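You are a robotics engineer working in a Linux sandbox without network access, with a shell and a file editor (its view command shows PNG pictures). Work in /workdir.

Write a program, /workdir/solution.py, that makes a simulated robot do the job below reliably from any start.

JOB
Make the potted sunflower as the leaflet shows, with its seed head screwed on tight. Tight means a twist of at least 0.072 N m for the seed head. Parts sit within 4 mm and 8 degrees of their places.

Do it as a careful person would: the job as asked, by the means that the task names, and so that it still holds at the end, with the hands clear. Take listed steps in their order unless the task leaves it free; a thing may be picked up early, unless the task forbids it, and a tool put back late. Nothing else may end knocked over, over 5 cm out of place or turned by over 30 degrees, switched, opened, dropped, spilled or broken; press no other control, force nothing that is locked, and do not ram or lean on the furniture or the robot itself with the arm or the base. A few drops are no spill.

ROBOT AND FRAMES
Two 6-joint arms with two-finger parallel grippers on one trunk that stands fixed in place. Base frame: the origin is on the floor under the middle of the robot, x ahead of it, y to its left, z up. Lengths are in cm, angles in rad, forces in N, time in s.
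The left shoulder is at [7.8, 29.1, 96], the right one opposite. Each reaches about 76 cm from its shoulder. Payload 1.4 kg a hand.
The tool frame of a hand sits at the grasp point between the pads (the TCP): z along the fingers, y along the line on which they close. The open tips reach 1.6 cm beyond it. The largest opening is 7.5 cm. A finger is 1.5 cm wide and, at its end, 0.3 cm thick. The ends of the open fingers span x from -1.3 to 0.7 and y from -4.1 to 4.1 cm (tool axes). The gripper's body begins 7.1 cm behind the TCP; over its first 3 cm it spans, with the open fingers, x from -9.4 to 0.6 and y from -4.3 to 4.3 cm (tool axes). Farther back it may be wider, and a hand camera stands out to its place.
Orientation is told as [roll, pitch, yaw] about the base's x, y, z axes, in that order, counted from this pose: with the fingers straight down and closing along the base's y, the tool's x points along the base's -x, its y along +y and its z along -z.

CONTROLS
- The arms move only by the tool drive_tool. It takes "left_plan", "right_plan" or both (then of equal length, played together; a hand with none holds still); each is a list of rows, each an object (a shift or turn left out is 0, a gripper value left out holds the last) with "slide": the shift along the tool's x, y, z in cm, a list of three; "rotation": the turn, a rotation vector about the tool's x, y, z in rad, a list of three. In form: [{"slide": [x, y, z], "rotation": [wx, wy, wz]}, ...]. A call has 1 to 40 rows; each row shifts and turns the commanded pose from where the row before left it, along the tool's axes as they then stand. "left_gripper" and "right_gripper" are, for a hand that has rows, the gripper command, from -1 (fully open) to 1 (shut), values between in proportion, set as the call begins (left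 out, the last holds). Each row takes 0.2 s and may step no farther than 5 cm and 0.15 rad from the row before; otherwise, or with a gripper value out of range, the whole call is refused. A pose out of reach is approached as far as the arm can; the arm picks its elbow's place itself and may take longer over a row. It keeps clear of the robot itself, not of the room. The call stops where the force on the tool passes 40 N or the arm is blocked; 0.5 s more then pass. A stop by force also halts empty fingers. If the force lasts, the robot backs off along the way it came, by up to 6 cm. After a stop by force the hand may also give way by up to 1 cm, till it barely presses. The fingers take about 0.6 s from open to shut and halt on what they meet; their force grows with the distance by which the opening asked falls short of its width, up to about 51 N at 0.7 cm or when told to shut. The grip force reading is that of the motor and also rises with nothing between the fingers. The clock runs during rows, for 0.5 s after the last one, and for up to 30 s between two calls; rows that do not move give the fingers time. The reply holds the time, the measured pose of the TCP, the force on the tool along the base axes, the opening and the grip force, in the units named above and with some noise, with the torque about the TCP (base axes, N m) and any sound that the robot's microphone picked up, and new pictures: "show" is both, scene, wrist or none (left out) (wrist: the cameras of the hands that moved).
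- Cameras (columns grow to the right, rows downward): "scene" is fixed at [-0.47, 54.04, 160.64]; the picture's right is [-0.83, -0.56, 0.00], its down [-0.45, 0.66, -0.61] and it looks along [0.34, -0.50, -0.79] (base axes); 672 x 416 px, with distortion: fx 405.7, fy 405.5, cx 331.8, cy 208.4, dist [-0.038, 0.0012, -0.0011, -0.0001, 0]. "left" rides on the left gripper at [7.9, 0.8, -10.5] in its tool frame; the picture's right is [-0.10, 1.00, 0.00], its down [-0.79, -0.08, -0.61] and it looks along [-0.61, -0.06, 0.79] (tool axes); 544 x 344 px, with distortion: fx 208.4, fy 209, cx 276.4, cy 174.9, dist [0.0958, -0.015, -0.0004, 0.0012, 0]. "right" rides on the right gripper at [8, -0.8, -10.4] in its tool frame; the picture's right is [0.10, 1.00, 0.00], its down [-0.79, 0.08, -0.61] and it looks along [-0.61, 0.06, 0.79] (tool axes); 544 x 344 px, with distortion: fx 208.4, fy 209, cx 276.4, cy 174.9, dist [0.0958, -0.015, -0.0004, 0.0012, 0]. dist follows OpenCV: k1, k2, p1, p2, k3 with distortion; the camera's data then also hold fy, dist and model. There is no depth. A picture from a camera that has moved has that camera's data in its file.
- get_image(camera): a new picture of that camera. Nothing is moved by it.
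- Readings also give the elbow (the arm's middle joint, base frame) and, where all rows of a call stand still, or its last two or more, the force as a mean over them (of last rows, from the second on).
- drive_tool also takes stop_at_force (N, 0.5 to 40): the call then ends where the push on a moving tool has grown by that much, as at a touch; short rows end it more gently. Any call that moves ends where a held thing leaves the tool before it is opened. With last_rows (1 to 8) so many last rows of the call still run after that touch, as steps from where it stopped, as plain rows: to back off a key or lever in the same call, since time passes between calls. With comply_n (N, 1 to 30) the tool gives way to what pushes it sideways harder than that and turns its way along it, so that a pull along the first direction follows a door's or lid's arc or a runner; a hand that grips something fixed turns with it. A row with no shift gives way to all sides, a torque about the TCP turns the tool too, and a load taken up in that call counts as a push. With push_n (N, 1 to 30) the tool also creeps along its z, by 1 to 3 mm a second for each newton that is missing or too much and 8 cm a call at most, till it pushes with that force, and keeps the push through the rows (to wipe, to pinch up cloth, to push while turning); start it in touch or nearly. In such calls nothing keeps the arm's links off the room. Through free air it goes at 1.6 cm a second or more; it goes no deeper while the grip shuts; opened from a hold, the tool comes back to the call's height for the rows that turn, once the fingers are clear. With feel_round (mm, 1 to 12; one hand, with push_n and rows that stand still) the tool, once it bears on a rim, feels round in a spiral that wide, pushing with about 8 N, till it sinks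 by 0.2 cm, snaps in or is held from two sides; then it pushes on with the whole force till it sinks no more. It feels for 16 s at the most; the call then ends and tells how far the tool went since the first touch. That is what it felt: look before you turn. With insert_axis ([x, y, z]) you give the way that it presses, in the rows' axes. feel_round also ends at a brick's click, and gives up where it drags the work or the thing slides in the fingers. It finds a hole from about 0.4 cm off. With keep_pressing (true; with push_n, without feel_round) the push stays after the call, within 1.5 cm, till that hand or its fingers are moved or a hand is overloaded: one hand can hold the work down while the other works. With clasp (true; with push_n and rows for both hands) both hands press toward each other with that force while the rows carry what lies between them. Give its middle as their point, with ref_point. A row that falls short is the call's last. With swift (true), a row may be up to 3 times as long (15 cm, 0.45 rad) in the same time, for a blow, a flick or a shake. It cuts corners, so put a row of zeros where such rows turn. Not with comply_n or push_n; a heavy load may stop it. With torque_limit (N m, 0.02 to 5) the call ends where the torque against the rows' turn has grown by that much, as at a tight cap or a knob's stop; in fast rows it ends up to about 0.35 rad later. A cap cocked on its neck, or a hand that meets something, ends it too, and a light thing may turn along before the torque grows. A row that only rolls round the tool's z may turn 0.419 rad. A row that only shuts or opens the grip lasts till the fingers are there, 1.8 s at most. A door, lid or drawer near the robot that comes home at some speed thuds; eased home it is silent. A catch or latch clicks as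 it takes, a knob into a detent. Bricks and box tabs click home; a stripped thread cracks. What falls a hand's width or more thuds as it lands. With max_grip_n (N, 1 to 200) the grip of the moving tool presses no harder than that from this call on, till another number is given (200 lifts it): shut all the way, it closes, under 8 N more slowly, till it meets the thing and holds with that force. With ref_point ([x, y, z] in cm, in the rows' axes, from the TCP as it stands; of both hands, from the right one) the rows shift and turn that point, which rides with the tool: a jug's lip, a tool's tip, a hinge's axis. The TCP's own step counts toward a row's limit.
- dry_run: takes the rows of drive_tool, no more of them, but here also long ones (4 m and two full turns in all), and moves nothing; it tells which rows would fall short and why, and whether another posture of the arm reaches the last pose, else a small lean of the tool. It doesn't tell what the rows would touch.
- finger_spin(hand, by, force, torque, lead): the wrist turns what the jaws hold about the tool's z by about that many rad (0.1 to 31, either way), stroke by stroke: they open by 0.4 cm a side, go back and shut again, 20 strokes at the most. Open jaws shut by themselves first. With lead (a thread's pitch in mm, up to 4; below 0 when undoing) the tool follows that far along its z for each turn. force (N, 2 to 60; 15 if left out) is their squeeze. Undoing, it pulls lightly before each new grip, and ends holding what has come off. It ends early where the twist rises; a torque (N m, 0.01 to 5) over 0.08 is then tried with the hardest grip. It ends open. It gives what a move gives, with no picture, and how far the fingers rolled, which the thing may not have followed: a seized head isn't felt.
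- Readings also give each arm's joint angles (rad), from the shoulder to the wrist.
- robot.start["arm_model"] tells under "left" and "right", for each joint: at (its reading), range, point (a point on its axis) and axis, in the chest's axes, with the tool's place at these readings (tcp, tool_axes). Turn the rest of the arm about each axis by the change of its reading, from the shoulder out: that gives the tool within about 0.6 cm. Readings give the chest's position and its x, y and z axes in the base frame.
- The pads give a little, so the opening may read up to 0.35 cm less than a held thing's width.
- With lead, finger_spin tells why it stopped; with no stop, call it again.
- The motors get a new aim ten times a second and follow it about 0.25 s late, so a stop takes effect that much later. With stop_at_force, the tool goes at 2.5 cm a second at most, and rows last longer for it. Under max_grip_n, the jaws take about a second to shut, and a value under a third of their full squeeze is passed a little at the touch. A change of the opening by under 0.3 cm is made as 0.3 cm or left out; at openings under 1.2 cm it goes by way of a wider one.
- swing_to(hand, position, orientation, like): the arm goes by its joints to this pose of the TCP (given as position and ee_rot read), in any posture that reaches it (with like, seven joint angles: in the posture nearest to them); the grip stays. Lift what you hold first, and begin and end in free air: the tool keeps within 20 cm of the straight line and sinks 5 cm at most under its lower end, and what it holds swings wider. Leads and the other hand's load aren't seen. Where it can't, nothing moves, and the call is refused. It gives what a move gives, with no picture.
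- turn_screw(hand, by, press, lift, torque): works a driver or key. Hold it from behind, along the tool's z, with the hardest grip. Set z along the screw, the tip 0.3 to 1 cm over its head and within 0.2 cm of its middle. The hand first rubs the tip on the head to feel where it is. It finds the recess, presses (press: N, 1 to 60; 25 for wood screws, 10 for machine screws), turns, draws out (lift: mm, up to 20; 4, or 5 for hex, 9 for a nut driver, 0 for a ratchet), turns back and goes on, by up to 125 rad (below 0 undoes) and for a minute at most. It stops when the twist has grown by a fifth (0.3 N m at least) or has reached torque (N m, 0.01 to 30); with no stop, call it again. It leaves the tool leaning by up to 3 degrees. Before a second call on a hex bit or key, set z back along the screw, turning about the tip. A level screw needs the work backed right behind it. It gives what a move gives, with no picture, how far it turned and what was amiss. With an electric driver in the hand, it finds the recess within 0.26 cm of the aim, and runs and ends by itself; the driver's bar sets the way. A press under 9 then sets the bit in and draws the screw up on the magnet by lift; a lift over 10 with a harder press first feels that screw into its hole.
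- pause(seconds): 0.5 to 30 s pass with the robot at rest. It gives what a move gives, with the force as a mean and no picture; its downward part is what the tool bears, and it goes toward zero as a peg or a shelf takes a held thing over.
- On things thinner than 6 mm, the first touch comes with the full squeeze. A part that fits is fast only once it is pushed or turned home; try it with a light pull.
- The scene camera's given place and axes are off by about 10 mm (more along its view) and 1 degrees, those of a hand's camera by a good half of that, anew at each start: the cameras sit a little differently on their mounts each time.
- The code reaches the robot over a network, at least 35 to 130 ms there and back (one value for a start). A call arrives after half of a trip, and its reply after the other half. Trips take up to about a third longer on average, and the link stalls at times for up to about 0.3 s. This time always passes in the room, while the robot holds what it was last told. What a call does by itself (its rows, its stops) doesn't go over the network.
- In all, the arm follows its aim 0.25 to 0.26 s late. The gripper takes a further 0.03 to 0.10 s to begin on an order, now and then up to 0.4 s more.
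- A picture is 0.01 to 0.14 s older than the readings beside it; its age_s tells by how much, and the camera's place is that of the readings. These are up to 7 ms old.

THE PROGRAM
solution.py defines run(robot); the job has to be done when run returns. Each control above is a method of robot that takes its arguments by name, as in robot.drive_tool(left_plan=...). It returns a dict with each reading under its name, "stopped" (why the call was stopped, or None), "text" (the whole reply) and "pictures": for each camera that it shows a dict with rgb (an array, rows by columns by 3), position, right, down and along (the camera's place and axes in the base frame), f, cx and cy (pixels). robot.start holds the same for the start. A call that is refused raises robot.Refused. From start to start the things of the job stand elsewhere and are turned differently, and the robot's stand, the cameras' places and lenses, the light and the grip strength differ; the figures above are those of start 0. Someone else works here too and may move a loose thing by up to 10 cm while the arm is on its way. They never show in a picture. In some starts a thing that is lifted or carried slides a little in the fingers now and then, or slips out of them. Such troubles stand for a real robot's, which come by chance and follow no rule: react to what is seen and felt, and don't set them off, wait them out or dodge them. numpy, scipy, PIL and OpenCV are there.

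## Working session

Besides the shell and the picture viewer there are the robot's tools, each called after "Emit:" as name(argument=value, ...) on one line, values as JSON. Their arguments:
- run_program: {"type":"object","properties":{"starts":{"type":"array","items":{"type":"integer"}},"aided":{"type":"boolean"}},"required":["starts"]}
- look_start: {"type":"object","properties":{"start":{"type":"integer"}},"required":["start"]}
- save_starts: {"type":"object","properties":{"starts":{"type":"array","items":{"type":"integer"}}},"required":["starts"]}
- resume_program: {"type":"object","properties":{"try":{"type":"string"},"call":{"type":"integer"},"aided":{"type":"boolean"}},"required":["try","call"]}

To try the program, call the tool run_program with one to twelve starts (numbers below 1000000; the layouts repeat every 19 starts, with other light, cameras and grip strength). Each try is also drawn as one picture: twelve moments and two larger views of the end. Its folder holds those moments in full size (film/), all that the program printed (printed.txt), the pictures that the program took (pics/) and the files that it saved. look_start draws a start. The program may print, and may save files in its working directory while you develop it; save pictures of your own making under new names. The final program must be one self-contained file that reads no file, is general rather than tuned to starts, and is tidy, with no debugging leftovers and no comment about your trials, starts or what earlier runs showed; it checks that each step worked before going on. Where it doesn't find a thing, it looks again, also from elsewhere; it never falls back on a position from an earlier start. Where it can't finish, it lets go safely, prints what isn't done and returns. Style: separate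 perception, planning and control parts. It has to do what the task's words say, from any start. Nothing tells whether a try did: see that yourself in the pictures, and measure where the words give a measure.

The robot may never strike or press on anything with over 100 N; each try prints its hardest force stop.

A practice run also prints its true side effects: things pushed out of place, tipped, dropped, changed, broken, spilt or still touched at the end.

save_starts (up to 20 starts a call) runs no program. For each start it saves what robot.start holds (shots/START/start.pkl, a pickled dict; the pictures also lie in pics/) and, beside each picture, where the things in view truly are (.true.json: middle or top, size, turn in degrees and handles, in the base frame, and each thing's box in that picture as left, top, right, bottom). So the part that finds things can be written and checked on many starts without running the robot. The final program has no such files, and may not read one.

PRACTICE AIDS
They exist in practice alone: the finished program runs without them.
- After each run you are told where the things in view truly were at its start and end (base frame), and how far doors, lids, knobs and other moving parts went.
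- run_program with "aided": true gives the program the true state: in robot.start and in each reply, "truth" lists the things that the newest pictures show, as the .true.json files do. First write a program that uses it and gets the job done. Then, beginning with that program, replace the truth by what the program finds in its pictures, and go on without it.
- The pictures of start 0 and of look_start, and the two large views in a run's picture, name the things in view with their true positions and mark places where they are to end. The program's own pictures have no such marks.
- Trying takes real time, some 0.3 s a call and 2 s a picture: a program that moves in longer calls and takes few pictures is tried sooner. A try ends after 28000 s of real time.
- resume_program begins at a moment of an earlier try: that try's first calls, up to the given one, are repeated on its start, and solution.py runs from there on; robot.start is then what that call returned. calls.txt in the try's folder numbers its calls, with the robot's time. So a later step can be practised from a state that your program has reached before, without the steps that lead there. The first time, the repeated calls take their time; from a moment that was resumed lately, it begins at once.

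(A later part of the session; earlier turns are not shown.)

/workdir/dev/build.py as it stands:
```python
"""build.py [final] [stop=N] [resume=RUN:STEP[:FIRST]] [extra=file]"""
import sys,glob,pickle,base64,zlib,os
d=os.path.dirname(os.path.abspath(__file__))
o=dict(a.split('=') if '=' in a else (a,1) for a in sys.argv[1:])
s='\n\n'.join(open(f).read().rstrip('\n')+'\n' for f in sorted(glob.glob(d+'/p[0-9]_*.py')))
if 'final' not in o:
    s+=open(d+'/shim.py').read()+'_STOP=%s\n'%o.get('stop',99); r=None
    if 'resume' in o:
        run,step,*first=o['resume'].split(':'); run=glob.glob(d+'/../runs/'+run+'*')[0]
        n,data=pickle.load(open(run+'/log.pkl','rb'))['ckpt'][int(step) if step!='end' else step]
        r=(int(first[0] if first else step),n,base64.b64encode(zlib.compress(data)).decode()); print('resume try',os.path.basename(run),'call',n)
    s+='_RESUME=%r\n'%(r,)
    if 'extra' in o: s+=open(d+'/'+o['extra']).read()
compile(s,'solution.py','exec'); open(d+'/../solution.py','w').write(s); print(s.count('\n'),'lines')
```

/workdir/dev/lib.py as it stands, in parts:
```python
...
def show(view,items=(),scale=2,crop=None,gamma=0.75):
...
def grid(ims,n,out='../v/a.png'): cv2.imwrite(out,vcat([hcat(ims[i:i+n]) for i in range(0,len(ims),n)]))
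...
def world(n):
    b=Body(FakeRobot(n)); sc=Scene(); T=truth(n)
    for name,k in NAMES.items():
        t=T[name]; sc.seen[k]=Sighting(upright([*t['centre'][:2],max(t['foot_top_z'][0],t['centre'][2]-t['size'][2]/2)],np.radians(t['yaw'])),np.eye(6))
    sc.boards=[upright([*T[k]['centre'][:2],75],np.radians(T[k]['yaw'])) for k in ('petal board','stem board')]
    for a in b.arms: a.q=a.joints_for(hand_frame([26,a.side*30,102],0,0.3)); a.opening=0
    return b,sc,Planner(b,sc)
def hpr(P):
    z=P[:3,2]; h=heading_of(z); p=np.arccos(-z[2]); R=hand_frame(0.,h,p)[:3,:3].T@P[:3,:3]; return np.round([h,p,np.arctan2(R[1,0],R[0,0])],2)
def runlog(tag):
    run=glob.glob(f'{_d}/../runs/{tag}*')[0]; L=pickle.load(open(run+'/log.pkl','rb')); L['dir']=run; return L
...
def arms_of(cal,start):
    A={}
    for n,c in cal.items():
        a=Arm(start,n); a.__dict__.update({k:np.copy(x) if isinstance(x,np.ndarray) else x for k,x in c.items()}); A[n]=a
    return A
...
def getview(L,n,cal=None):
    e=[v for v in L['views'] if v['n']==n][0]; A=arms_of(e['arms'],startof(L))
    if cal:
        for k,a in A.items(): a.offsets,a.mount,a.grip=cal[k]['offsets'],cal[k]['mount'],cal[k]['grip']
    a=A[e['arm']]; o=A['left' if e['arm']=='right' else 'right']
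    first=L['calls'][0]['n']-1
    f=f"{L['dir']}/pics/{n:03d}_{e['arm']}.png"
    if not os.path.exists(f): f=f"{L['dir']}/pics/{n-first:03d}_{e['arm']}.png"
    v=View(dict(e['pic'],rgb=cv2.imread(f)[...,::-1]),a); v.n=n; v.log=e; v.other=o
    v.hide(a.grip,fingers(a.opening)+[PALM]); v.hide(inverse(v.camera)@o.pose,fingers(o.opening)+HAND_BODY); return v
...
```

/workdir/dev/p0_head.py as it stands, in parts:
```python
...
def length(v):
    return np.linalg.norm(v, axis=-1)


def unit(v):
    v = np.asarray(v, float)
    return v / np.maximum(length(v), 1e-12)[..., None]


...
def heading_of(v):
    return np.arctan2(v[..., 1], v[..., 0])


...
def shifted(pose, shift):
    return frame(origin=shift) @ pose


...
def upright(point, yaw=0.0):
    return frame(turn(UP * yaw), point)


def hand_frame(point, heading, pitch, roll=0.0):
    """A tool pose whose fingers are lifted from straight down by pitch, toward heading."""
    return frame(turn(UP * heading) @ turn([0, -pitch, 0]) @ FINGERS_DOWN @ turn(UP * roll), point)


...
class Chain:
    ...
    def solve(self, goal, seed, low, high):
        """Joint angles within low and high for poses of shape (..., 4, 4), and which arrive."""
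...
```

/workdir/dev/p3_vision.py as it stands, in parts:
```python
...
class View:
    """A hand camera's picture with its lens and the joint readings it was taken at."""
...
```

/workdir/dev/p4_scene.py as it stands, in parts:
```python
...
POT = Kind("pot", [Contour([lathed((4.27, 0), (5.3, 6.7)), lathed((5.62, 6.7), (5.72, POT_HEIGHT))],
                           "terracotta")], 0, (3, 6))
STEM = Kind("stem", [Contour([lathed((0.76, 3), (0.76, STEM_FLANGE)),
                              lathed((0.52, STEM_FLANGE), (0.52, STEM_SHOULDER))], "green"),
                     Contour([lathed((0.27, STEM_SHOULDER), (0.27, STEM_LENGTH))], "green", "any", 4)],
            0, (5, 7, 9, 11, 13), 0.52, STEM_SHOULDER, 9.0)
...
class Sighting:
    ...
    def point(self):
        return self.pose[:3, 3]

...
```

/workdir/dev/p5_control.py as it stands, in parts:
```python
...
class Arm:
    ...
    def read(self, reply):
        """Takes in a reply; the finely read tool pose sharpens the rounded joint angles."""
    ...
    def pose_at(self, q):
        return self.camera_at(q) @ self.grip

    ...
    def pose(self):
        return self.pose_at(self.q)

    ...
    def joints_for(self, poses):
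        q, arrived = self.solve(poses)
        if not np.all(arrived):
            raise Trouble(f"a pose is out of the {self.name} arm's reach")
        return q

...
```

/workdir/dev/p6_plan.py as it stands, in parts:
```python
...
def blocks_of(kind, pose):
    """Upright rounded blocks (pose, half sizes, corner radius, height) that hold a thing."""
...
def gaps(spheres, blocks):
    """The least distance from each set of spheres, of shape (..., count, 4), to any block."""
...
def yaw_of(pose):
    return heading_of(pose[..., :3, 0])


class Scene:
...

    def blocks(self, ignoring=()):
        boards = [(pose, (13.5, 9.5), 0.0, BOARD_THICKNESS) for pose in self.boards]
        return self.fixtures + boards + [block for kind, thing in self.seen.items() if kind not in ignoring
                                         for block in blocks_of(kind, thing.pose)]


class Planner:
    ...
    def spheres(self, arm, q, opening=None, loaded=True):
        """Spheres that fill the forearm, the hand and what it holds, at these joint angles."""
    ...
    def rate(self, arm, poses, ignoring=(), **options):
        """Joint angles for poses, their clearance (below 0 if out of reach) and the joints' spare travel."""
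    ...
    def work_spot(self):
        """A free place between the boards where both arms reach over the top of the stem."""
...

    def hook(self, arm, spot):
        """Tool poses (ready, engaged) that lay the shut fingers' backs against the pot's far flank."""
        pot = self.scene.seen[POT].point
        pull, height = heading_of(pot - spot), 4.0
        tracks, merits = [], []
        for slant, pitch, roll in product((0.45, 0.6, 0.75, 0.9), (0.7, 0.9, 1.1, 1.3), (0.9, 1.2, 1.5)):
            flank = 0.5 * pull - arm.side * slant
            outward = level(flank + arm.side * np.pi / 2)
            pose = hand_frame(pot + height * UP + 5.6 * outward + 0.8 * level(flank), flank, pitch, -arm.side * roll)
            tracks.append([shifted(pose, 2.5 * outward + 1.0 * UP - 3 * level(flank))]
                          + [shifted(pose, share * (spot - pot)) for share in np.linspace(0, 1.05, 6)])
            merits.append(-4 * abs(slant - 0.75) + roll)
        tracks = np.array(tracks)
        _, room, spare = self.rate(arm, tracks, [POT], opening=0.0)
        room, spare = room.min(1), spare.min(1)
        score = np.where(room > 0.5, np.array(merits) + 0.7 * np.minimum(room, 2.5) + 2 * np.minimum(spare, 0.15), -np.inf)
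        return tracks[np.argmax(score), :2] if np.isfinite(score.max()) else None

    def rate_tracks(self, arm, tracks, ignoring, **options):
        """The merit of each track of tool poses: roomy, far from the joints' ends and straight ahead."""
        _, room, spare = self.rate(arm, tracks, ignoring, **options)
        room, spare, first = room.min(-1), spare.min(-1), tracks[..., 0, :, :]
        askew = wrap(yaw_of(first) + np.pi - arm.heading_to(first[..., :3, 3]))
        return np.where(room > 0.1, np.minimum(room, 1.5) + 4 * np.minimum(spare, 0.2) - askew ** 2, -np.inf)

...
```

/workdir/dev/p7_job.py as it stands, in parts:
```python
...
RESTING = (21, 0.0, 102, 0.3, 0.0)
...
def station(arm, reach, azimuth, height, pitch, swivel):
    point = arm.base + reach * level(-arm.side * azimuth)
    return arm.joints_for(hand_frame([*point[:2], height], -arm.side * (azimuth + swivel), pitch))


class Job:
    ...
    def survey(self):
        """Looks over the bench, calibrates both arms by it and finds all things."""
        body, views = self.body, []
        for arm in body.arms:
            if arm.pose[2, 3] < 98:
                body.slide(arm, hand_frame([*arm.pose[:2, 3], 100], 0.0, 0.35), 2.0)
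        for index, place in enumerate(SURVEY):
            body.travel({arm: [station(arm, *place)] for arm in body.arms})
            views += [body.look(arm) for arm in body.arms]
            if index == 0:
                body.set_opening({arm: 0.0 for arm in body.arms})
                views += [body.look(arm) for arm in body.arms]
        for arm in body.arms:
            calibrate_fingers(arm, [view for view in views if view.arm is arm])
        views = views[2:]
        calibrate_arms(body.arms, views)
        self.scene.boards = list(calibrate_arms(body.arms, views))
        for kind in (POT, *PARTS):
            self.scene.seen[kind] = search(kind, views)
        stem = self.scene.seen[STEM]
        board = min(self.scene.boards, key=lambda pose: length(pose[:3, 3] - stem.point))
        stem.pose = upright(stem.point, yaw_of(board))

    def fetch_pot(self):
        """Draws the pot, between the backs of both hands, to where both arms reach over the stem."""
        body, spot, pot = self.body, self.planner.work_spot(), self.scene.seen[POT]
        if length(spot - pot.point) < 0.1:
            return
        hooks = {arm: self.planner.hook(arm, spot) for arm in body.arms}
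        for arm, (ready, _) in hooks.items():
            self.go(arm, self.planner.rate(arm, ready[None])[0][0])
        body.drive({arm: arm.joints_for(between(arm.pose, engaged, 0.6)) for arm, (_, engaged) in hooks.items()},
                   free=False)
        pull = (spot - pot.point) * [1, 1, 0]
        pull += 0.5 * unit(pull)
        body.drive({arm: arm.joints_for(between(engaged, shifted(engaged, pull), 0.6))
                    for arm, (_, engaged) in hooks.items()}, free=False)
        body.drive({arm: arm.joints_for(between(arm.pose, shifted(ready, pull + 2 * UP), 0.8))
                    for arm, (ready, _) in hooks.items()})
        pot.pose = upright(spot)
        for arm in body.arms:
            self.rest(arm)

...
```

```bash
cd /workdir/dev; python3 - <<'E'
s=open('lib.py').read()
i=s.index("    first=L['calls'][0]['n']-1"); j=s.index("    v=View(dict(e['pic']")
s=s[:i]+"""    F=sorted([f for f in glob.glob(L['dir']+'/pics/*.png') if 'scene' not in f],key=lambda f:int(os.path.basename(f).split('_')[0]))
    f=F[len(F)-len(L['views'])+[v['n'] for v in L['views']].index(n)]; assert e['arm'] in f
"""+s[j:]
open('lib.py','w').write(s)
s=open('p6_plan.py').read()
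i=s.index('    def hook('); j=s.index('    def rate_tracks')
s=s[:i]+'''    def hook(self, arm, spot):
        """Tool poses (ready, engaged) that lay the shut fingers' backs against the pot's far side."""
        pot = self.scene.seen[POT]
        pull = upright(pot.point, 0.5 * heading_of(pot.point - spot))
        tracks, merits = [], []
        for slant, pitch, roll in product((0.7, 0.85, 1.0), (0.75, 0.9, 1.05, 1.2), (0.9, 1.2, 1.5)):
            behind = (5.6 - 2.0 * np.cos(slant)) / np.sin(slant)
            ready, engaged = [pull @ hand_frame([x, arm.side * y, z], -arm.side * slant, pitch, -arm.side * roll)
                              for x, y, z in ((behind - 1.0, 7.0, 4.8), (behind, 2.0, 3.6))]
            tracks.append([ready] + [shifted(engaged, share * (spot - pot.point)) for share in np.linspace(0, 1.1, 6)])
            merits.append(3 * slant + roll + pitch)
        tracks = np.array(tracks)
        q, room, spare = self.rate(arm, tracks, [POT], opening=0.0)
        hand = self.spheres(arm, q[:, 1], 0.0)[:, 14:]
        apart = gaps(hand, blocks_of(POT, pot.pose) + [(pull, (30, 0), 0, 30)])
        room = np.minimum(room.min(1), apart)
        score = np.where(room > 0.3, np.array(merits) + 2 * np.minimum(room, 1.5) + 2 * np.minimum(spare.min(1), 0.15), -np.inf)
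        return tracks[np.argmax(score), :2] if np.isfinite(score.max()) else None

'''+s[j:]
s=s.replace('''    def blocks(self, ignoring=()):''','''    def keep_off_leaflet(self):
        """The leaflet leans back from just behind the pot; that room is never entered."""
        pot = self.seen[POT].point
        self.fixtures += [(upright(pot + [19 + 0.33 * height, 0, height]), (10.0, 19.0), 0.0, 4.0)
                          for height in range(0, 24, 4)]

    def blocks(self, ignoring=()):''')
open('p6_plan.py','w').write(s)
s=open('lib.py').read()
s=s.replace("    for a in b.arms: a.q=a.joints_for(hand_frame([26,a.side*30,102],0,0.3)); a.opening=0","    sc.keep_off_leaflet()\n    for a in b.arms: a.q=station(a,*RESTING); a.opening=0")
open('lib.py','w').write(s)
E
cat > t.py <<'E'
from lib import *
for n in range(19):
    b,sc,pl=world(n); t=time.time(); s=pl.work_spot(); p=sc.seen[POT].point
    r=[pl.hook(a,s) for a in b.arms] if length(s-p)>0.1 else []
    print(n,p[:2],s[:2],sc.seen[STEM].point[:2],[None if x is None else (hpr(x[1]).tolist(),round(float(pl.rate(a,x,[POT],opening=0.)[1].min()),1)) for a,x in zip(b.arms,r)],'%.1f'%(time.time()-t))
E
python3 t.py
```

```text
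0 [53.8  5.6] [39.161  1.6  ] [ 49.2 -27.7] [([-0.87, 1.2, -1.5], 1.0), None] 0.1
1 [55.5  7.5] [42.157  4.5  ] [ 54. -25.] [([-0.89, 1.05, -1.5], 0.9), None] 0.1
2 [ 42.7 -10.3] [34.  -6.3] [ 37.7 -43.9] [None, ([0.78, 1.05, 1.5], 2.1)] 0.1
3 [50.  -3.7] [40.318  0.3  ] [ 48.1 -41.5] [None, ([0.8, 1.2, 1.5], 1.2)] 0.1
4 [38.2  4.3] [38.2  4.3] [ 40.5 -28.5] [] 0.0
5 [43. -4.] [39. -2.] [ 38.  -39.6] [None, ([0.77, 1.2, 1.5], 2.1)] 0.1
6 [47.5  1.5] [40.558  0.5  ] [ 49.2 -29.8] [([-0.93, 1.2, -1.5], 0.4), None] 0.1
7 [61.1  2.6] [42.158 -0.4  ] [ 50.9 -36.4] [([-0.92, 1.05, -1.5], 0.5), None] 0.1
8 [44.8 -4.4] [37.  -3.4] [ 37.8 -36.5] [None, ([0.94, 1.2, 1.2], 0.7)] 0.1
9 [49.2  4.6] [38.922  3.6  ] [ 48.5 -28.8] [([-0.95, 1.2, -1.2], 0.5), None] 0.1
10 [53.6 -1.7] [40.434 -0.7  ] [ 54.  -38.9] [None, ([0.96, 1.2, 1.2], 0.4)] 0.1
11 [45.6 -9.8] [34.  -7.8] [ 35.  -47.5] [None, ([0.91, 1.05, 1.5], 0.6)] 0.1
12 [49.2  3.8] [40.   0.8] [ 46.1 -33.2] [([-0.84, 1.2, -1.5], 1.3), None] 0.1
13 [54.  11.6] [38.658  9.6  ] [ 51.4 -20.6] [([-0.94, 1.2, -1.5], 0.4), None] 0.1
14 [53.8  1.4] [44.537  0.4  ] [ 51.8 -33. ] [([-0.95, 1.2, -1.2], 0.6), None] 0.1
15 [51.1 -3.2] [40.  -1.2] [ 40.3 -41.4] [None, ([0.91, 1.2, 1.5], 0.6)] 0.1
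16 [44.3 -3.9] [39.  -1.9] [ 46.7 -36.8] [None, ([0.82, 1.05, 1.5], 1.6)] 0.1
17 [61.9  6.1] [41.618  0.1  ] [ 52.6 -31.6] [([-0.86, 1.2, -1.5], 1.1), None] 0.1
18 [49.2  1.8] [40.   0.8] [ 43.7 -33.1] [([-0.95, 1.2, -1.2], 0.6), None] 0.1
```

```bash
cd /workdir/dev; cat > t2.py <<'E'
from lib import *
b,sc,pl=world(6); arm=b.left; pot=sc.seen[POT]; pull=upright(pot.point,0)
for slant,pitch,roll in product((0.7,0.85,1.0),(0.75,0.9,1.05,1.2),(0.6,0.9,1.2,1.5)):
    behind=(5.6-2.0*np.cos(slant))/np.sin(slant)
    P=np.array([pull@hand_frame([x,y,z],-slant,pitch,-roll) for x,y,z in ((behind-1,7,4.8),(behind,2,3.6))])
    q,ok=arm.solve(P,np.array([0,.5,1.4,1,1.57,0])); S=pl.spheres(arm,q,0.)
    print(slant,pitch,roll,ok.all(),'leaflet',gaps(S,sc.fixtures[2:]).round(1),'table',gaps(S,sc.fixtures[1:2]).round(1),'pot',gaps(S[:,14:],blocks_of(POT,pot.pose)).round(1),gaps(S[:,:14],blocks_of(POT,pot.pose)).round(1),'mid',gaps(S[1,14:],[(pull,(30,0),0,30)]).round(1))
E
python3 t2.py
```

```text
0.7 0.75 0.6 True leaflet [1.9 0.6] table [3.6 2.4] pot [ 2.9 -0.1] [ 1.3 -2.2] mid 1.2
0.7 0.75 0.9 True leaflet [1.7 0.6] table [3.6 2.4] pot [ 3.4 -0.1] [ 1.7 -1.8] mid 1.7
0.7 0.75 1.2 True leaflet [1.7 0.6] table [3.5 2.3] pot [ 3.  -0.8] [ 2.1 -1.4] mid 0.5
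0.7 0.75 1.5 True leaflet [2.1 0.6] table [3.5 2.3] pot [ 2.6 -0.2] [ 2.4 -1. ] mid -1.0
0.7 0.9 0.6 True leaflet [2.4 1.1] table [3.7 2.4] pot [ 2.7 -0.6] [ 1.6 -2.3] mid 2.0
0.7 0.9 0.9 True leaflet [2.4 1.1] table [3.6 2.4] pot [ 3.3 -0.5] [ 1.9 -1.9] mid 2.5
0.7 0.9 1.2 True leaflet [2.3 0.9] table [3.6 2.4] pot [ 3.3 -0.6] [ 2.2 -1.5] mid 1.0
0.7 0.9 1.5 True leaflet [2.3 0.9] table [3.6 2.4] pot [ 2.5 -0.7] [ 2.5 -1.1] mid -0.3
0.7 1.05 0.6 True leaflet [2.5 1.2] table [2.5 1.3] pot [ 2.7 -0.7] [ 1.8 -2. ] mid 2.7
0.7 1.05 0.9 True leaflet [2.4 1.2] table [3.7 2.5] pot [ 3.3 -0.4] [ 2.1 -1.9] mid 3.0
0.7 1.05 1.2 True leaflet [2.4 1.2] table [3.7 2.5] pot [ 3.9 -0.3] [ 2.3 -1.5] mid 1.4
0.7 1.05 1.5 True leaflet [2.4 1.2] table [3.7 2.5] pot [ 2.8 -0.9] [ 2.5 -1.1] mid 0.2
0.7 1.2 0.6 True leaflet [2.5 1.3] table [ 0.6 -0.6] pot [ 2.9 -1.7] [ 2.  -1.6] mid 3.3
0.7 1.2 0.9 True leaflet [2.5 1.2] table [2.1 0.9] pot [ 3.5 -1.4] [ 2.2 -1.5] mid 3.0
0.7 1.2 1.2 True leaflet [2.4 1.3] table [3.8 2.6] pot [ 4.1 -0.8] [ 2.4 -1.5] mid 1.6
0.7 1.2 1.5 True leaflet [2.4 1.2] table [3.3 2.1] pot [ 3.3 -0.3] [ 2.6 -1.1] mid 0.7
0.85 0.75 0.6 True leaflet [1.9 0.7] table [3.6 2.4] pot [3.2 0.1] [ 1.5 -2.3] mid 1.3
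0.85 0.75 0.9 True leaflet [1.5 0.5] table [3.6 2.4] pot [3.7 0.2] [ 1.8 -1.9] mid 2.2
0.85 0.75 1.2 True leaflet [1.5 0.3] table [3.5 2.3] pot [4.2 0.2] [ 2.1 -1.5] mid 2.3
0.85 0.75 1.5 True leaflet [1.7 0.2] table [3.5 2.3] pot [3.8 0.3] [ 2.3 -1.1] mid 0.7
0.85 0.9 0.6 True leaflet [2.7 1.5] table [3.7 2.4] pot [ 3.3 -0.1] [ 1.8 -2.3] mid 2.6
0.85 0.9 0.9 True leaflet [2.2 1.2] table [3.6 2.4] pot [3.8 0.1] [ 2.  -1.9] mid 3.1
0.85 0.9 1.2 True leaflet [1.9 0.3] table [3.6 2.4] pot [4.3 0.2] [ 2.2 -1.5] mid 2.9
0.85 0.9 1.5 True leaflet [1.8 0.3] table [3.6 2.4] pot [ 4.  -0.1] [ 2.4 -1.1] mid 1.5
0.85 1.05 0.6 True leaflet [3.  1.7] table [2.5 1.3] pot [ 3.5 -0.7] [ 1.9 -2. ] mid 3.5
0.85 1.05 0.9 True leaflet [2.8 1.4] table [3.7 2.5] pot [ 4.  -0.4] [ 2.1 -1.8] mid 3.9
0.85 1.05 1.2 True leaflet [1.9 0.6] table [3.7 2.5] pot [4.5 0. ] [ 2.3 -1.4] mid 3.4
0.85 1.05 1.5 True leaflet [1.9 0.6] table [3.7 2.5] pot [4.4 0.3] [ 2.5 -1. ] mid 2.1
0.85 1.2 0.6 True leaflet [3.1 1.8] table [ 0.6 -0.6] pot [ 3.8 -1.4] [ 1.9 -1.4] mid 4.2
0.85 1.2 0.9 True leaflet [2.9 1.5] table [2.1 0.9] pot [ 4.3 -0.8] [ 2.1 -1.5] mid 4.7
0.85 1.2 1.2 True leaflet [2.1 1. ] table [3.8 2.6] pot [ 4.8 -0.2] [ 2.4 -1.2] mid 3.6
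0.85 1.2 1.5 True leaflet [2.1 0.6] table [3.3 2.1] pot [5.  0.5] [ 2.6 -0.8] mid 2.6
1.0 0.75 0.6 True leaflet [1.8 0.3] table [3.6 2.4] pot [3.5 0.4] [ 1.6 -2.2] mid 1.1
1.0 0.75 0.9 True leaflet [ 1.  -0.1] table [3.6 2.4] pot [4.  0.6] [ 1.8 -1.8] mid 2.6
1.0 0.75 1.2 True leaflet [ 1.  -0.1] table [3.5 2.3] pot [4.4 0.7] [ 2.1 -1.4] mid 3.1
1.0 0.75 1.5 True leaflet [ 0.8 -0.5] table [3.5 2.3] pot [4.9 0.7] [ 2.3 -1. ] mid 2.4
1.0 0.9 0.6 True leaflet [2.2 0.8] table [3.7 2.4] pot [3.8 0.1] [ 1.6 -2. ] mid 2.6
1.0 0.9 0.9 True leaflet [1.6 0.6] table [3.6 2.4] pot [4.2 0.5] [ 1.9 -1.7] mid 3.6
1.0 0.9 1.2 True leaflet [ 1.3 -0.3] table [3.6 2.4] pot [4.7 0.7] [ 2.1 -1.3] mid 4.1
1.0 0.9 1.5 True leaflet [ 0.9 -0.4] table [3.6 2.4] pot [5.2 0.8] [ 2.3 -0.9] mid 3.3
1.0 1.05 0.6 True leaflet [2.6 1.4] table [2.5 1.3] pot [ 4.1 -0.5] [ 1.7 -1.8] mid 4.0
1.0 1.05 0.9 True leaflet [2.1 0.7] table [3.7 2.5] pot [ 4.6 -0.1] [ 1.9 -1.5] mid 4.6
1.0 1.05 1.2 True leaflet [ 1.1 -0.3] table [3.7 2.5] pot [5.1 0.4] [ 2.2 -1.1] mid 5.0
1.0 1.05 1.5 True leaflet [ 1.  -0.3] table [3.7 2.5] pot [5.6 0.9] [ 2.4 -0.7] mid 4.0
1.0 1.2 0.6 True leaflet [3.1 2. ] table [ 0.6 -0.6] pot [ 4.6 -0.6] [ 1.8 -1.4] mid 5.0
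1.0 1.2 0.9 True leaflet [2.  0.5] table [2.1 0.9] pot [ 5.  -0.1] [ 2.  -1.2] mid 5.4
1.0 1.2 1.2 True leaflet [1.1 0. ] table [3.8 2.6] pot [5.4 0.5] [ 2.2 -0.9] mid 5.5
1.0 1.2 1.5 True leaflet [ 1.1 -0.1] table [3.3 2.1] pot [6.  1.1] [ 2.3 -0.5] mid 4.5
```

```bash
cd /workdir/dev; python3 - <<'E'
s=open('p6_plan.py').read()
i=s.index('    def hook('); j=s.index('    def rate_tracks')
s=s[:i]+'''    def hook(self, arm, spot):
        """Tool poses (ready, engaged) that lay the shut fingers' backs against the pot's far side, or None."""
        pot = self.scene.seen[POT].point
        for slant, pitch in product((0.85, 0.7, 0.55), (1.05, 0.9, 1.2, 0.75)):
            ready, engaged = [hand_frame(pot + [4.5, arm.side * y, z], -arm.side * slant, pitch, -arm.side * 1.35)
                              for y, z in ((7.5, 4.8), (2.0, 3.8))]
            track = [ready] + [shifted(engaged, share * (spot - pot)) for share in np.linspace(0, 1, 6)]
            if self.rate(arm, np.array(track), [POT], opening=0.0)[1].min() > 1.0:
                return ready, engaged
        return None

'''+s[j:]
open('p6_plan.py','w').write(s)
s=open('p7_job.py').read()
s=s.replace("        pull += 0.5 * unit(pull)\n","")
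s=s.replace("        stem = self.scene.seen[STEM]\n","        self.scene.keep_off_leaflet()\n        stem = self.scene.seen[STEM]\n")
open('p7_job.py','w').write(s)
E
python3 t.py | cut -c1-150; python3 build.py
```

```text
1260 linesTraceback (most recent call last):
  File "/workdir/dev/t.py", line 5, in <module>
    print(n,p[:2],s[:2],sc.seen[STEM].point[:2],[None if x is None else (hpr(x[1]).tolist(),round(float(pl.rate(a,x,[POT],opening=0.)[1].min()),1)) for a,x in zip(b.arms,r)],'%.1f'%(time.time()-t))
                                                                                                        ~~~~~~~^^^^^^^^^^^^^^^^^^^^^^
  File "/workdir/dev/p6_plan.py", line 103, in rate
    seed = np.zeros(poses.shape[:-2] + (6,)) + [0, 0.5, 1.4, 1.0, 1.57, 0]
                    ^^^^^^^^^^^
AttributeError: 'tuple' object has no attribute 'shape'
```

```bash
cd /workdir/dev; sed -i 's/pl.rate(a,x,/pl.rate(a,np.array(x),/' t.py; python3 t.py | cut -c1-150
```

```text
0 [53.8  5.6] [39.161  1.6  ] [ 49.2 -27.7] [([-0.85, 1.05, -1.35], 1.9), ([0.85, 1.05, 1.35], 1.9)] 0.0
1 [55.5  7.5] [42.157  4.5  ] [ 54. -25.] [([-0.85, 1.05, -1.35], 1.9), ([0.85, 1.05, 1.35], 1.9)] 0.0
2 [ 42.7 -10.3] [34.  -6.3] [ 37.7 -43.9] [([-0.85, 1.05, -1.35], 1.9), ([0.85, 1.05, 1.35], 1.9)] 0.0
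3 [50.  -3.7] [40.318  0.3  ] [ 48.1 -41.5] [([-0.85, 1.05, -1.35], 1.9), ([0.85, 1.05, 1.35], 1.9)] 0.0
4 [38.2  4.3] [38.2  4.3] [ 40.5 -28.5] [] 0.0
5 [43. -4.] [39. -2.] [ 38.  -39.6] [([-0.85, 1.05, -1.35], 1.9), ([0.85, 1.05, 1.35], 1.9)] 0.0
6 [47.5  1.5] [40.558  0.5  ] [ 49.2 -29.8] [([-0.85, 1.05, -1.35], 1.9), ([0.85, 1.05, 1.35], 1.4)] 0.0
7 [61.1  2.6] [42.158 -0.4  ] [ 50.9 -36.4] [([-0.85, 1.05, -1.35], 1.9), ([0.85, 1.05, 1.35], 1.9)] 0.0
8 [44.8 -4.4] [37.  -3.4] [ 37.8 -36.5] [([-0.85, 1.05, -1.35], 1.9), ([0.85, 1.05, 1.35], 1.9)] 0.0
9 [49.2  4.6] [38.922  3.6  ] [ 48.5 -28.8] [([-0.85, 1.05, -1.35], 1.9), ([0.85, 1.05, 1.35], 1.9)] 0.0
10 [53.6 -1.7] [40.434 -0.7  ] [ 54.  -38.9] [([-0.85, 1.05, -1.35], 1.9), ([0.85, 1.05, 1.35], 1.9)] 0.0
11 [45.6 -9.8] [34.  -7.8] [ 35.  -47.5] [([-0.85, 1.05, -1.35], 1.9), ([0.85, 1.05, 1.35], 1.9)] 0.0
12 [49.2  3.8] [40.   0.8] [ 46.1 -33.2] [([-0.85, 1.05, -1.35], 1.9), ([0.85, 1.05, 1.35], 1.9)] 0.0
13 [54.  11.6] [38.658  9.6  ] [ 51.4 -20.6] [([-0.85, 1.05, -1.35], 1.9), ([0.85, 1.05, 1.35], 1.9)] 0.0
14 [53.8  1.4] [44.537  0.4  ] [ 51.8 -33. ] [([-0.85, 1.05, -1.35], 1.9), ([0.85, 0.9, 1.35], 1.6)] 0.0
15 [51.1 -3.2] [40.  -1.2] [ 40.3 -41.4] [([-0.85, 1.05, -1.35], 1.9), ([0.85, 1.05, 1.35], 1.9)] 0.0
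16 [44.3 -3.9] [39.  -1.9] [ 46.7 -36.8] [([-0.85, 1.05, -1.35], 1.9), ([0.85, 1.05, 1.35], 1.9)] 0.0
17 [61.9  6.1] [41.618  0.1  ] [ 52.6 -31.6] [([-0.85, 1.05, -1.35], 1.9), ([0.85, 1.05, 1.35], 1.9)] 0.0
18 [49.2  1.8] [40.   0.8] [ 43.7 -33.1] [([-0.85, 1.05, -1.35], 1.9), ([0.85, 1.05, 1.35], 1.9)] 0.0
```

Emit:
run_program(starts=[0,7], aided=true)

```text
start 0: the program ran to its end; ended at 110 s after 44 calls; force stops 0; side effects: sun stem is still touched; picture: runs/013_start0/film.png
truly, at the start (base frame, cm): plaster-filled flower pot middle [53.8, 5.6, 79.4], turned 78.0 degrees; sunflower stem middle [49.2, -27.7, 85.6], turned -81.0 degrees; leaf pair middle [41.5, -31.4, 76.9], turned -75.0 degrees; calyx middle [46.3, 27.9, 76.4], turned -73.0 degrees; large petal ring middle [33.9, 37.6, 76.6], turned 8.0 degrees; small petal ring middle [42.6, -14.9, 76.6], turned 26.0 degrees; seed head middle [33.6, 19.8, 76.7], turned 76.0 degrees; petal board middle [40.9, 30.8, 75.7], turned -92.0 degrees; stem board middle [43.3, -19.5, 76.7], turned -81.0 degrees; glue gun plug middle [30.8, -50.0, 60.0], turned -90.0 degrees
truly, at the end (base frame, cm): plaster-filled flower pot middle [39.6, 1.3, 79.4], turned 88.0 degrees; sunflower stem middle [40.1, 0.6, 95.3], turned -4.0 degrees; leaf pair middle [41.5, -31.4, 76.9], turned -75.0 degrees; calyx middle [46.3, 27.9, 76.4], turned -73.0 degrees; large petal ring middle [33.9, 37.6, 76.6], turned 8.0 degrees; small petal ring middle [42.6, -14.9, 76.6], turned 26.0 degrees; seed head middle [33.6, 19.8, 76.7], turned 76.0 degrees; petal board middle [40.9, 30.8, 75.7], turned -92.0 degrees; stem board middle [43.3, -19.5, 76.7], turned -81.0 degrees; sunflower leaflet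 middle [74.4, 5.7, 87.0], turned -89.0 degrees; green floral tape roll middle [61.0, 44.5, 75.6], turned -90.0 degrees
step 0 done: call 15 clock None cpu 7
step 1 done: call 22 clock 59.9 cpu 0
step 2 done: call 28 clock 82.6 cpu 0
step 3 done: call 44 clock None cpu 1

start 7: the program ran to its end; ended at 110 s after 44 calls; force stops 0; side effects: sun stem is still touched; picture: runs/013_start7/film.png
truly, at the start (base frame, cm): plaster-filled flower pot middle [61.1, 2.6, 79.4], turned -83.0 degrees; sunflower stem middle [50.9, -36.4, 85.6], turned -99.0 degrees; leaf pair middle [38.7, -37.1, 76.9], turned -126.0 degrees; calyx middle [56.9, 14.0, 76.4], turned 93.0 degrees; large petal ring middle [47.6, 38.4, 76.6], turned 96.0 degrees; small petal ring middle [45.7, -14.0, 76.6], turned -109.0 degrees; seed head middle [38.9, 11.3, 76.6], turned -100.0 degrees; petal board middle [48.3, 25.5, 75.7], turned -90.0 degrees; stem board middle [47.9, -26.8, 76.7], turned -99.0 degrees
truly, at the end (base frame, cm): plaster-filled flower pot middle [45.9, 0.9, 79.4], turned -76.0 degrees; sunflower stem middle [44.9, 0.6, 95.0], turned -75.0 degrees; leaf pair middle [38.7, -37.1, 76.9], turned -126.0 degrees; calyx middle [56.9, 14.0, 76.4], turned 93.0 degrees; large petal ring middle [47.6, 38.4, 76.6], turned 96.0 degrees; small petal ring middle [45.7, -14.0, 76.6], turned -109.0 degrees; seed head middle [38.9, 11.3, 76.6], turned -100.0 degrees; petal board middle [48.3, 25.5, 75.7], turned -90.0 degrees; stem board middle [47.9, -26.8, 76.7], turned -99.0 degrees; sunflower leaflet middle [80.1, 0.6, 87.0], turned -96.0 degrees; green floral tape roll middle [66.0, 39.5, 75.6], turned -90.0 degrees
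truly, parts that move: glue gun switch turns from -12 (shut) to 12 (open) degrees: 12 at the start, 12 to 12 on the way, 12 at the end
step 0 done: call 15 clock None cpu 7
step 1 done: call 22 clock 61.3 cpu 0
step 2 done: call 28 clock 81.8 cpu 0
step 3 done: call 44 clock None cpu 1
```

```bash
cd /workdir/dev; cat > t.py <<'E'
from lib import *
ims=[]
for tag in ('013_start0','013_start7'):
    L=runlog(tag); cal=L['views'][-1]['arms']; A=arms_of(cal,L['start'])
    for c in L['calls'][17:20]:
        r=c['reply']; out=[]
        for n,a in A.items():
            a.read(r); out.append((n[0],a.pose[:3,3].round(1),a.pose_at(c['aims'][n])[:3,3].round(1),a.force))
        print(c['n'],c['rows'],*out[0],*out[1])
    for f in L['fits']:
        k,(P,C,s)=list(f['found'].items())[0]
        if f['at']>15 or s>.7 and k in('POT','STEM'): print(f['at'],k,P[:3,3].round(2),P[:2,2].round(3),'yaw %.0f'%np.degrees(yaw_of(P)),round(s,2),np.sqrt(np.diag(C)).round(3))
    for e in L['views'][-2:]:
        v=getview(L,e['n']); ims.append(show(v,[],1.4))
grid(ims,2)
E
python3 t.py
```

```text
18 12 l [60.  10.4 78.6] [59.9  9.  78.1] [-1.1  3.4  1.2] r [60.1  5.  78.9] [59.7  5.6 77.8] [-1.7 -1.9  1. ]
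19 32 l [44.6  6.  78.5] [42.5  4.1 79.1] [ 4.1  5.4 -0.1] r [43.9 -1.1 78. ] [42.7  0.5 79.2] [ 4.  -2.7 -1.7]
20 9 l [42.7  9.8 81.2] [42.2 10.  81.8] [ 0.3 -0.4 -1.3] r [42.7 -5.1 81.4] [42.4 -5.4 81.8] [ 0.9  1.3 -0.5]
15 POT [55.18  7.29 74.7 ] [-0.001  0.002] yaw 0 0.92 [0.092 0.051 0.078 0.006 0.007 0.01 ]
15 STEM [ 51.23 -26.4   75.77] [0.01  0.003] yaw -0 0.9 [0.108 0.076 0.085 0.003 0.005 0.01 ]
28 POT [40.99  2.04 74.58] [-0.003  0.003] yaw 0 0.81 [0.035 0.036 0.05  0.004 0.004 0.005]
28 POT_HOLE [40.94  2.09 74.97] [ 0.003 -0.004] yaw -1 0.6 [0.037 0.036 0.042 0.004 0.004 0.026]
28 POT_HOLE [40.94  2.07 74.83] [ 0.003 -0.001] yaw 25 0.28 [0.037 0.037 0.046 0.004 0.004 0.036]
28 POT_HOLE [40.96  2.07 74.76] [ 0.002 -0.   ] yaw 46 0.26 [0.038 0.037 0.05  0.004 0.004 0.034]
28 POT_HOLE [40.95  2.07 74.82] [ 0.003 -0.001] yaw 69 0.29 [0.039 0.036 0.048 0.004 0.005 0.037]
31 STEM [ 51.11 -25.78  75.55] [0.001 0.003] yaw 101 0.9 [0.294 0.076 0.148 0.005 0.01  0.001]
33 STEM [ 51.1  -25.94  75.56] [0.002 0.004] yaw 101 0.88 [0.174 0.056 0.096 0.004 0.01  0.001]
35 STEM [ 51.19 -26.02  75.5 ] [0.005 0.005] yaw 101 0.86 [0.154 0.048 0.095 0.004 0.009 0.001]
37 STEM [ 51.33 -26.05  75.4 ] [0.005 0.005] yaw 101 0.85 [0.166 0.049 0.109 0.004 0.009 0.001]
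39 STEM [ 51.24 -25.97  75.44] [0.007 0.011] yaw 101 0.75 [0.176 0.06  0.119 0.007 0.01  0.001]
18 12 l [65.4  3.3 79. ] [65.3  2.3 78.2] [-3.3  2.8  1.1] r [65.5 -1.9 79. ] [65.  -1.1 77.8] [-2.7 -2.4  0.6]
19 35 l [47.8  3.6 78.3] [45.7  1.4 79.2] [ 3.8  4.7 -1.2] r [47.6 -4.1 78.3] [45.8 -2.2 79.2] [ 3.9 -2.2 -1.6]
20 9 l [45.6  7.2 81.3] [45.4  7.4 81.8] [ 0.8 -0.8 -1.7] r [45.7 -7.8 81.3] [45.5 -8.1 81.8] [ 0.3  0.6 -0.4]
15 POT [60.57  0.64 74.78] [ 0.    -0.002] yaw 0 0.88 [0.13  0.068 0.09  0.007 0.008 0.01 ]
15 STEM [ 48.13 -38.    75.76] [0.008 0.002] yaw 0 0.88 [0.134 0.052 0.09  0.004 0.005 0.01 ]
28 POT [44.6  -0.54 74.43] [0.004 0.001] yaw 0 0.97 [0.035 0.029 0.047 0.003 0.004 0.005]
28 POT_HOLE [44.59 -0.54 74.47] [ 0.009 -0.   ] yaw 8 0.73 [0.034 0.03  0.046 0.003 0.003 0.028]
28 POT_HOLE [44.59 -0.54 74.49] [ 0.009 -0.001] yaw 15 0.78 [0.033 0.03  0.046 0.003 0.003 0.027]
28 POT_HOLE [44.61 -0.55 74.41] [0.004 0.002] yaw 42 0.33 [0.034 0.03  0.046 0.003 0.004 0.035]
28 POT_HOLE [44.61 -0.55 74.43] [0.004 0.001] yaw 71 0.35 [0.034 0.029 0.045 0.003 0.004 0.033]
31 STEM [ 48.73 -37.81  75.48] [ 0.002 -0.008] yaw 78 0.93 [0.151 0.038 0.044 0.003 0.01  0.001]
33 STEM [ 48.77 -37.47  75.41] [ 0.002 -0.009] yaw 78 0.91 [0.125 0.029 0.038 0.003 0.01  0.001]
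35 STEM [ 48.58 -37.44  75.3 ] [ 0.003 -0.011] yaw 78 0.87 [0.128 0.027 0.065 0.003 0.01  0.001]
37 STEM [ 48.99 -37.4   75.01] [ 0.005 -0.012] yaw 78 0.88 [0.104 0.028 0.044 0.003 0.01  0.001]
39 STEM [ 48.98 -37.42  75.02] [ 0.005 -0.012] yaw 78 0.82 [0.144 0.036 0.078 0.006 0.01  0.001]
```

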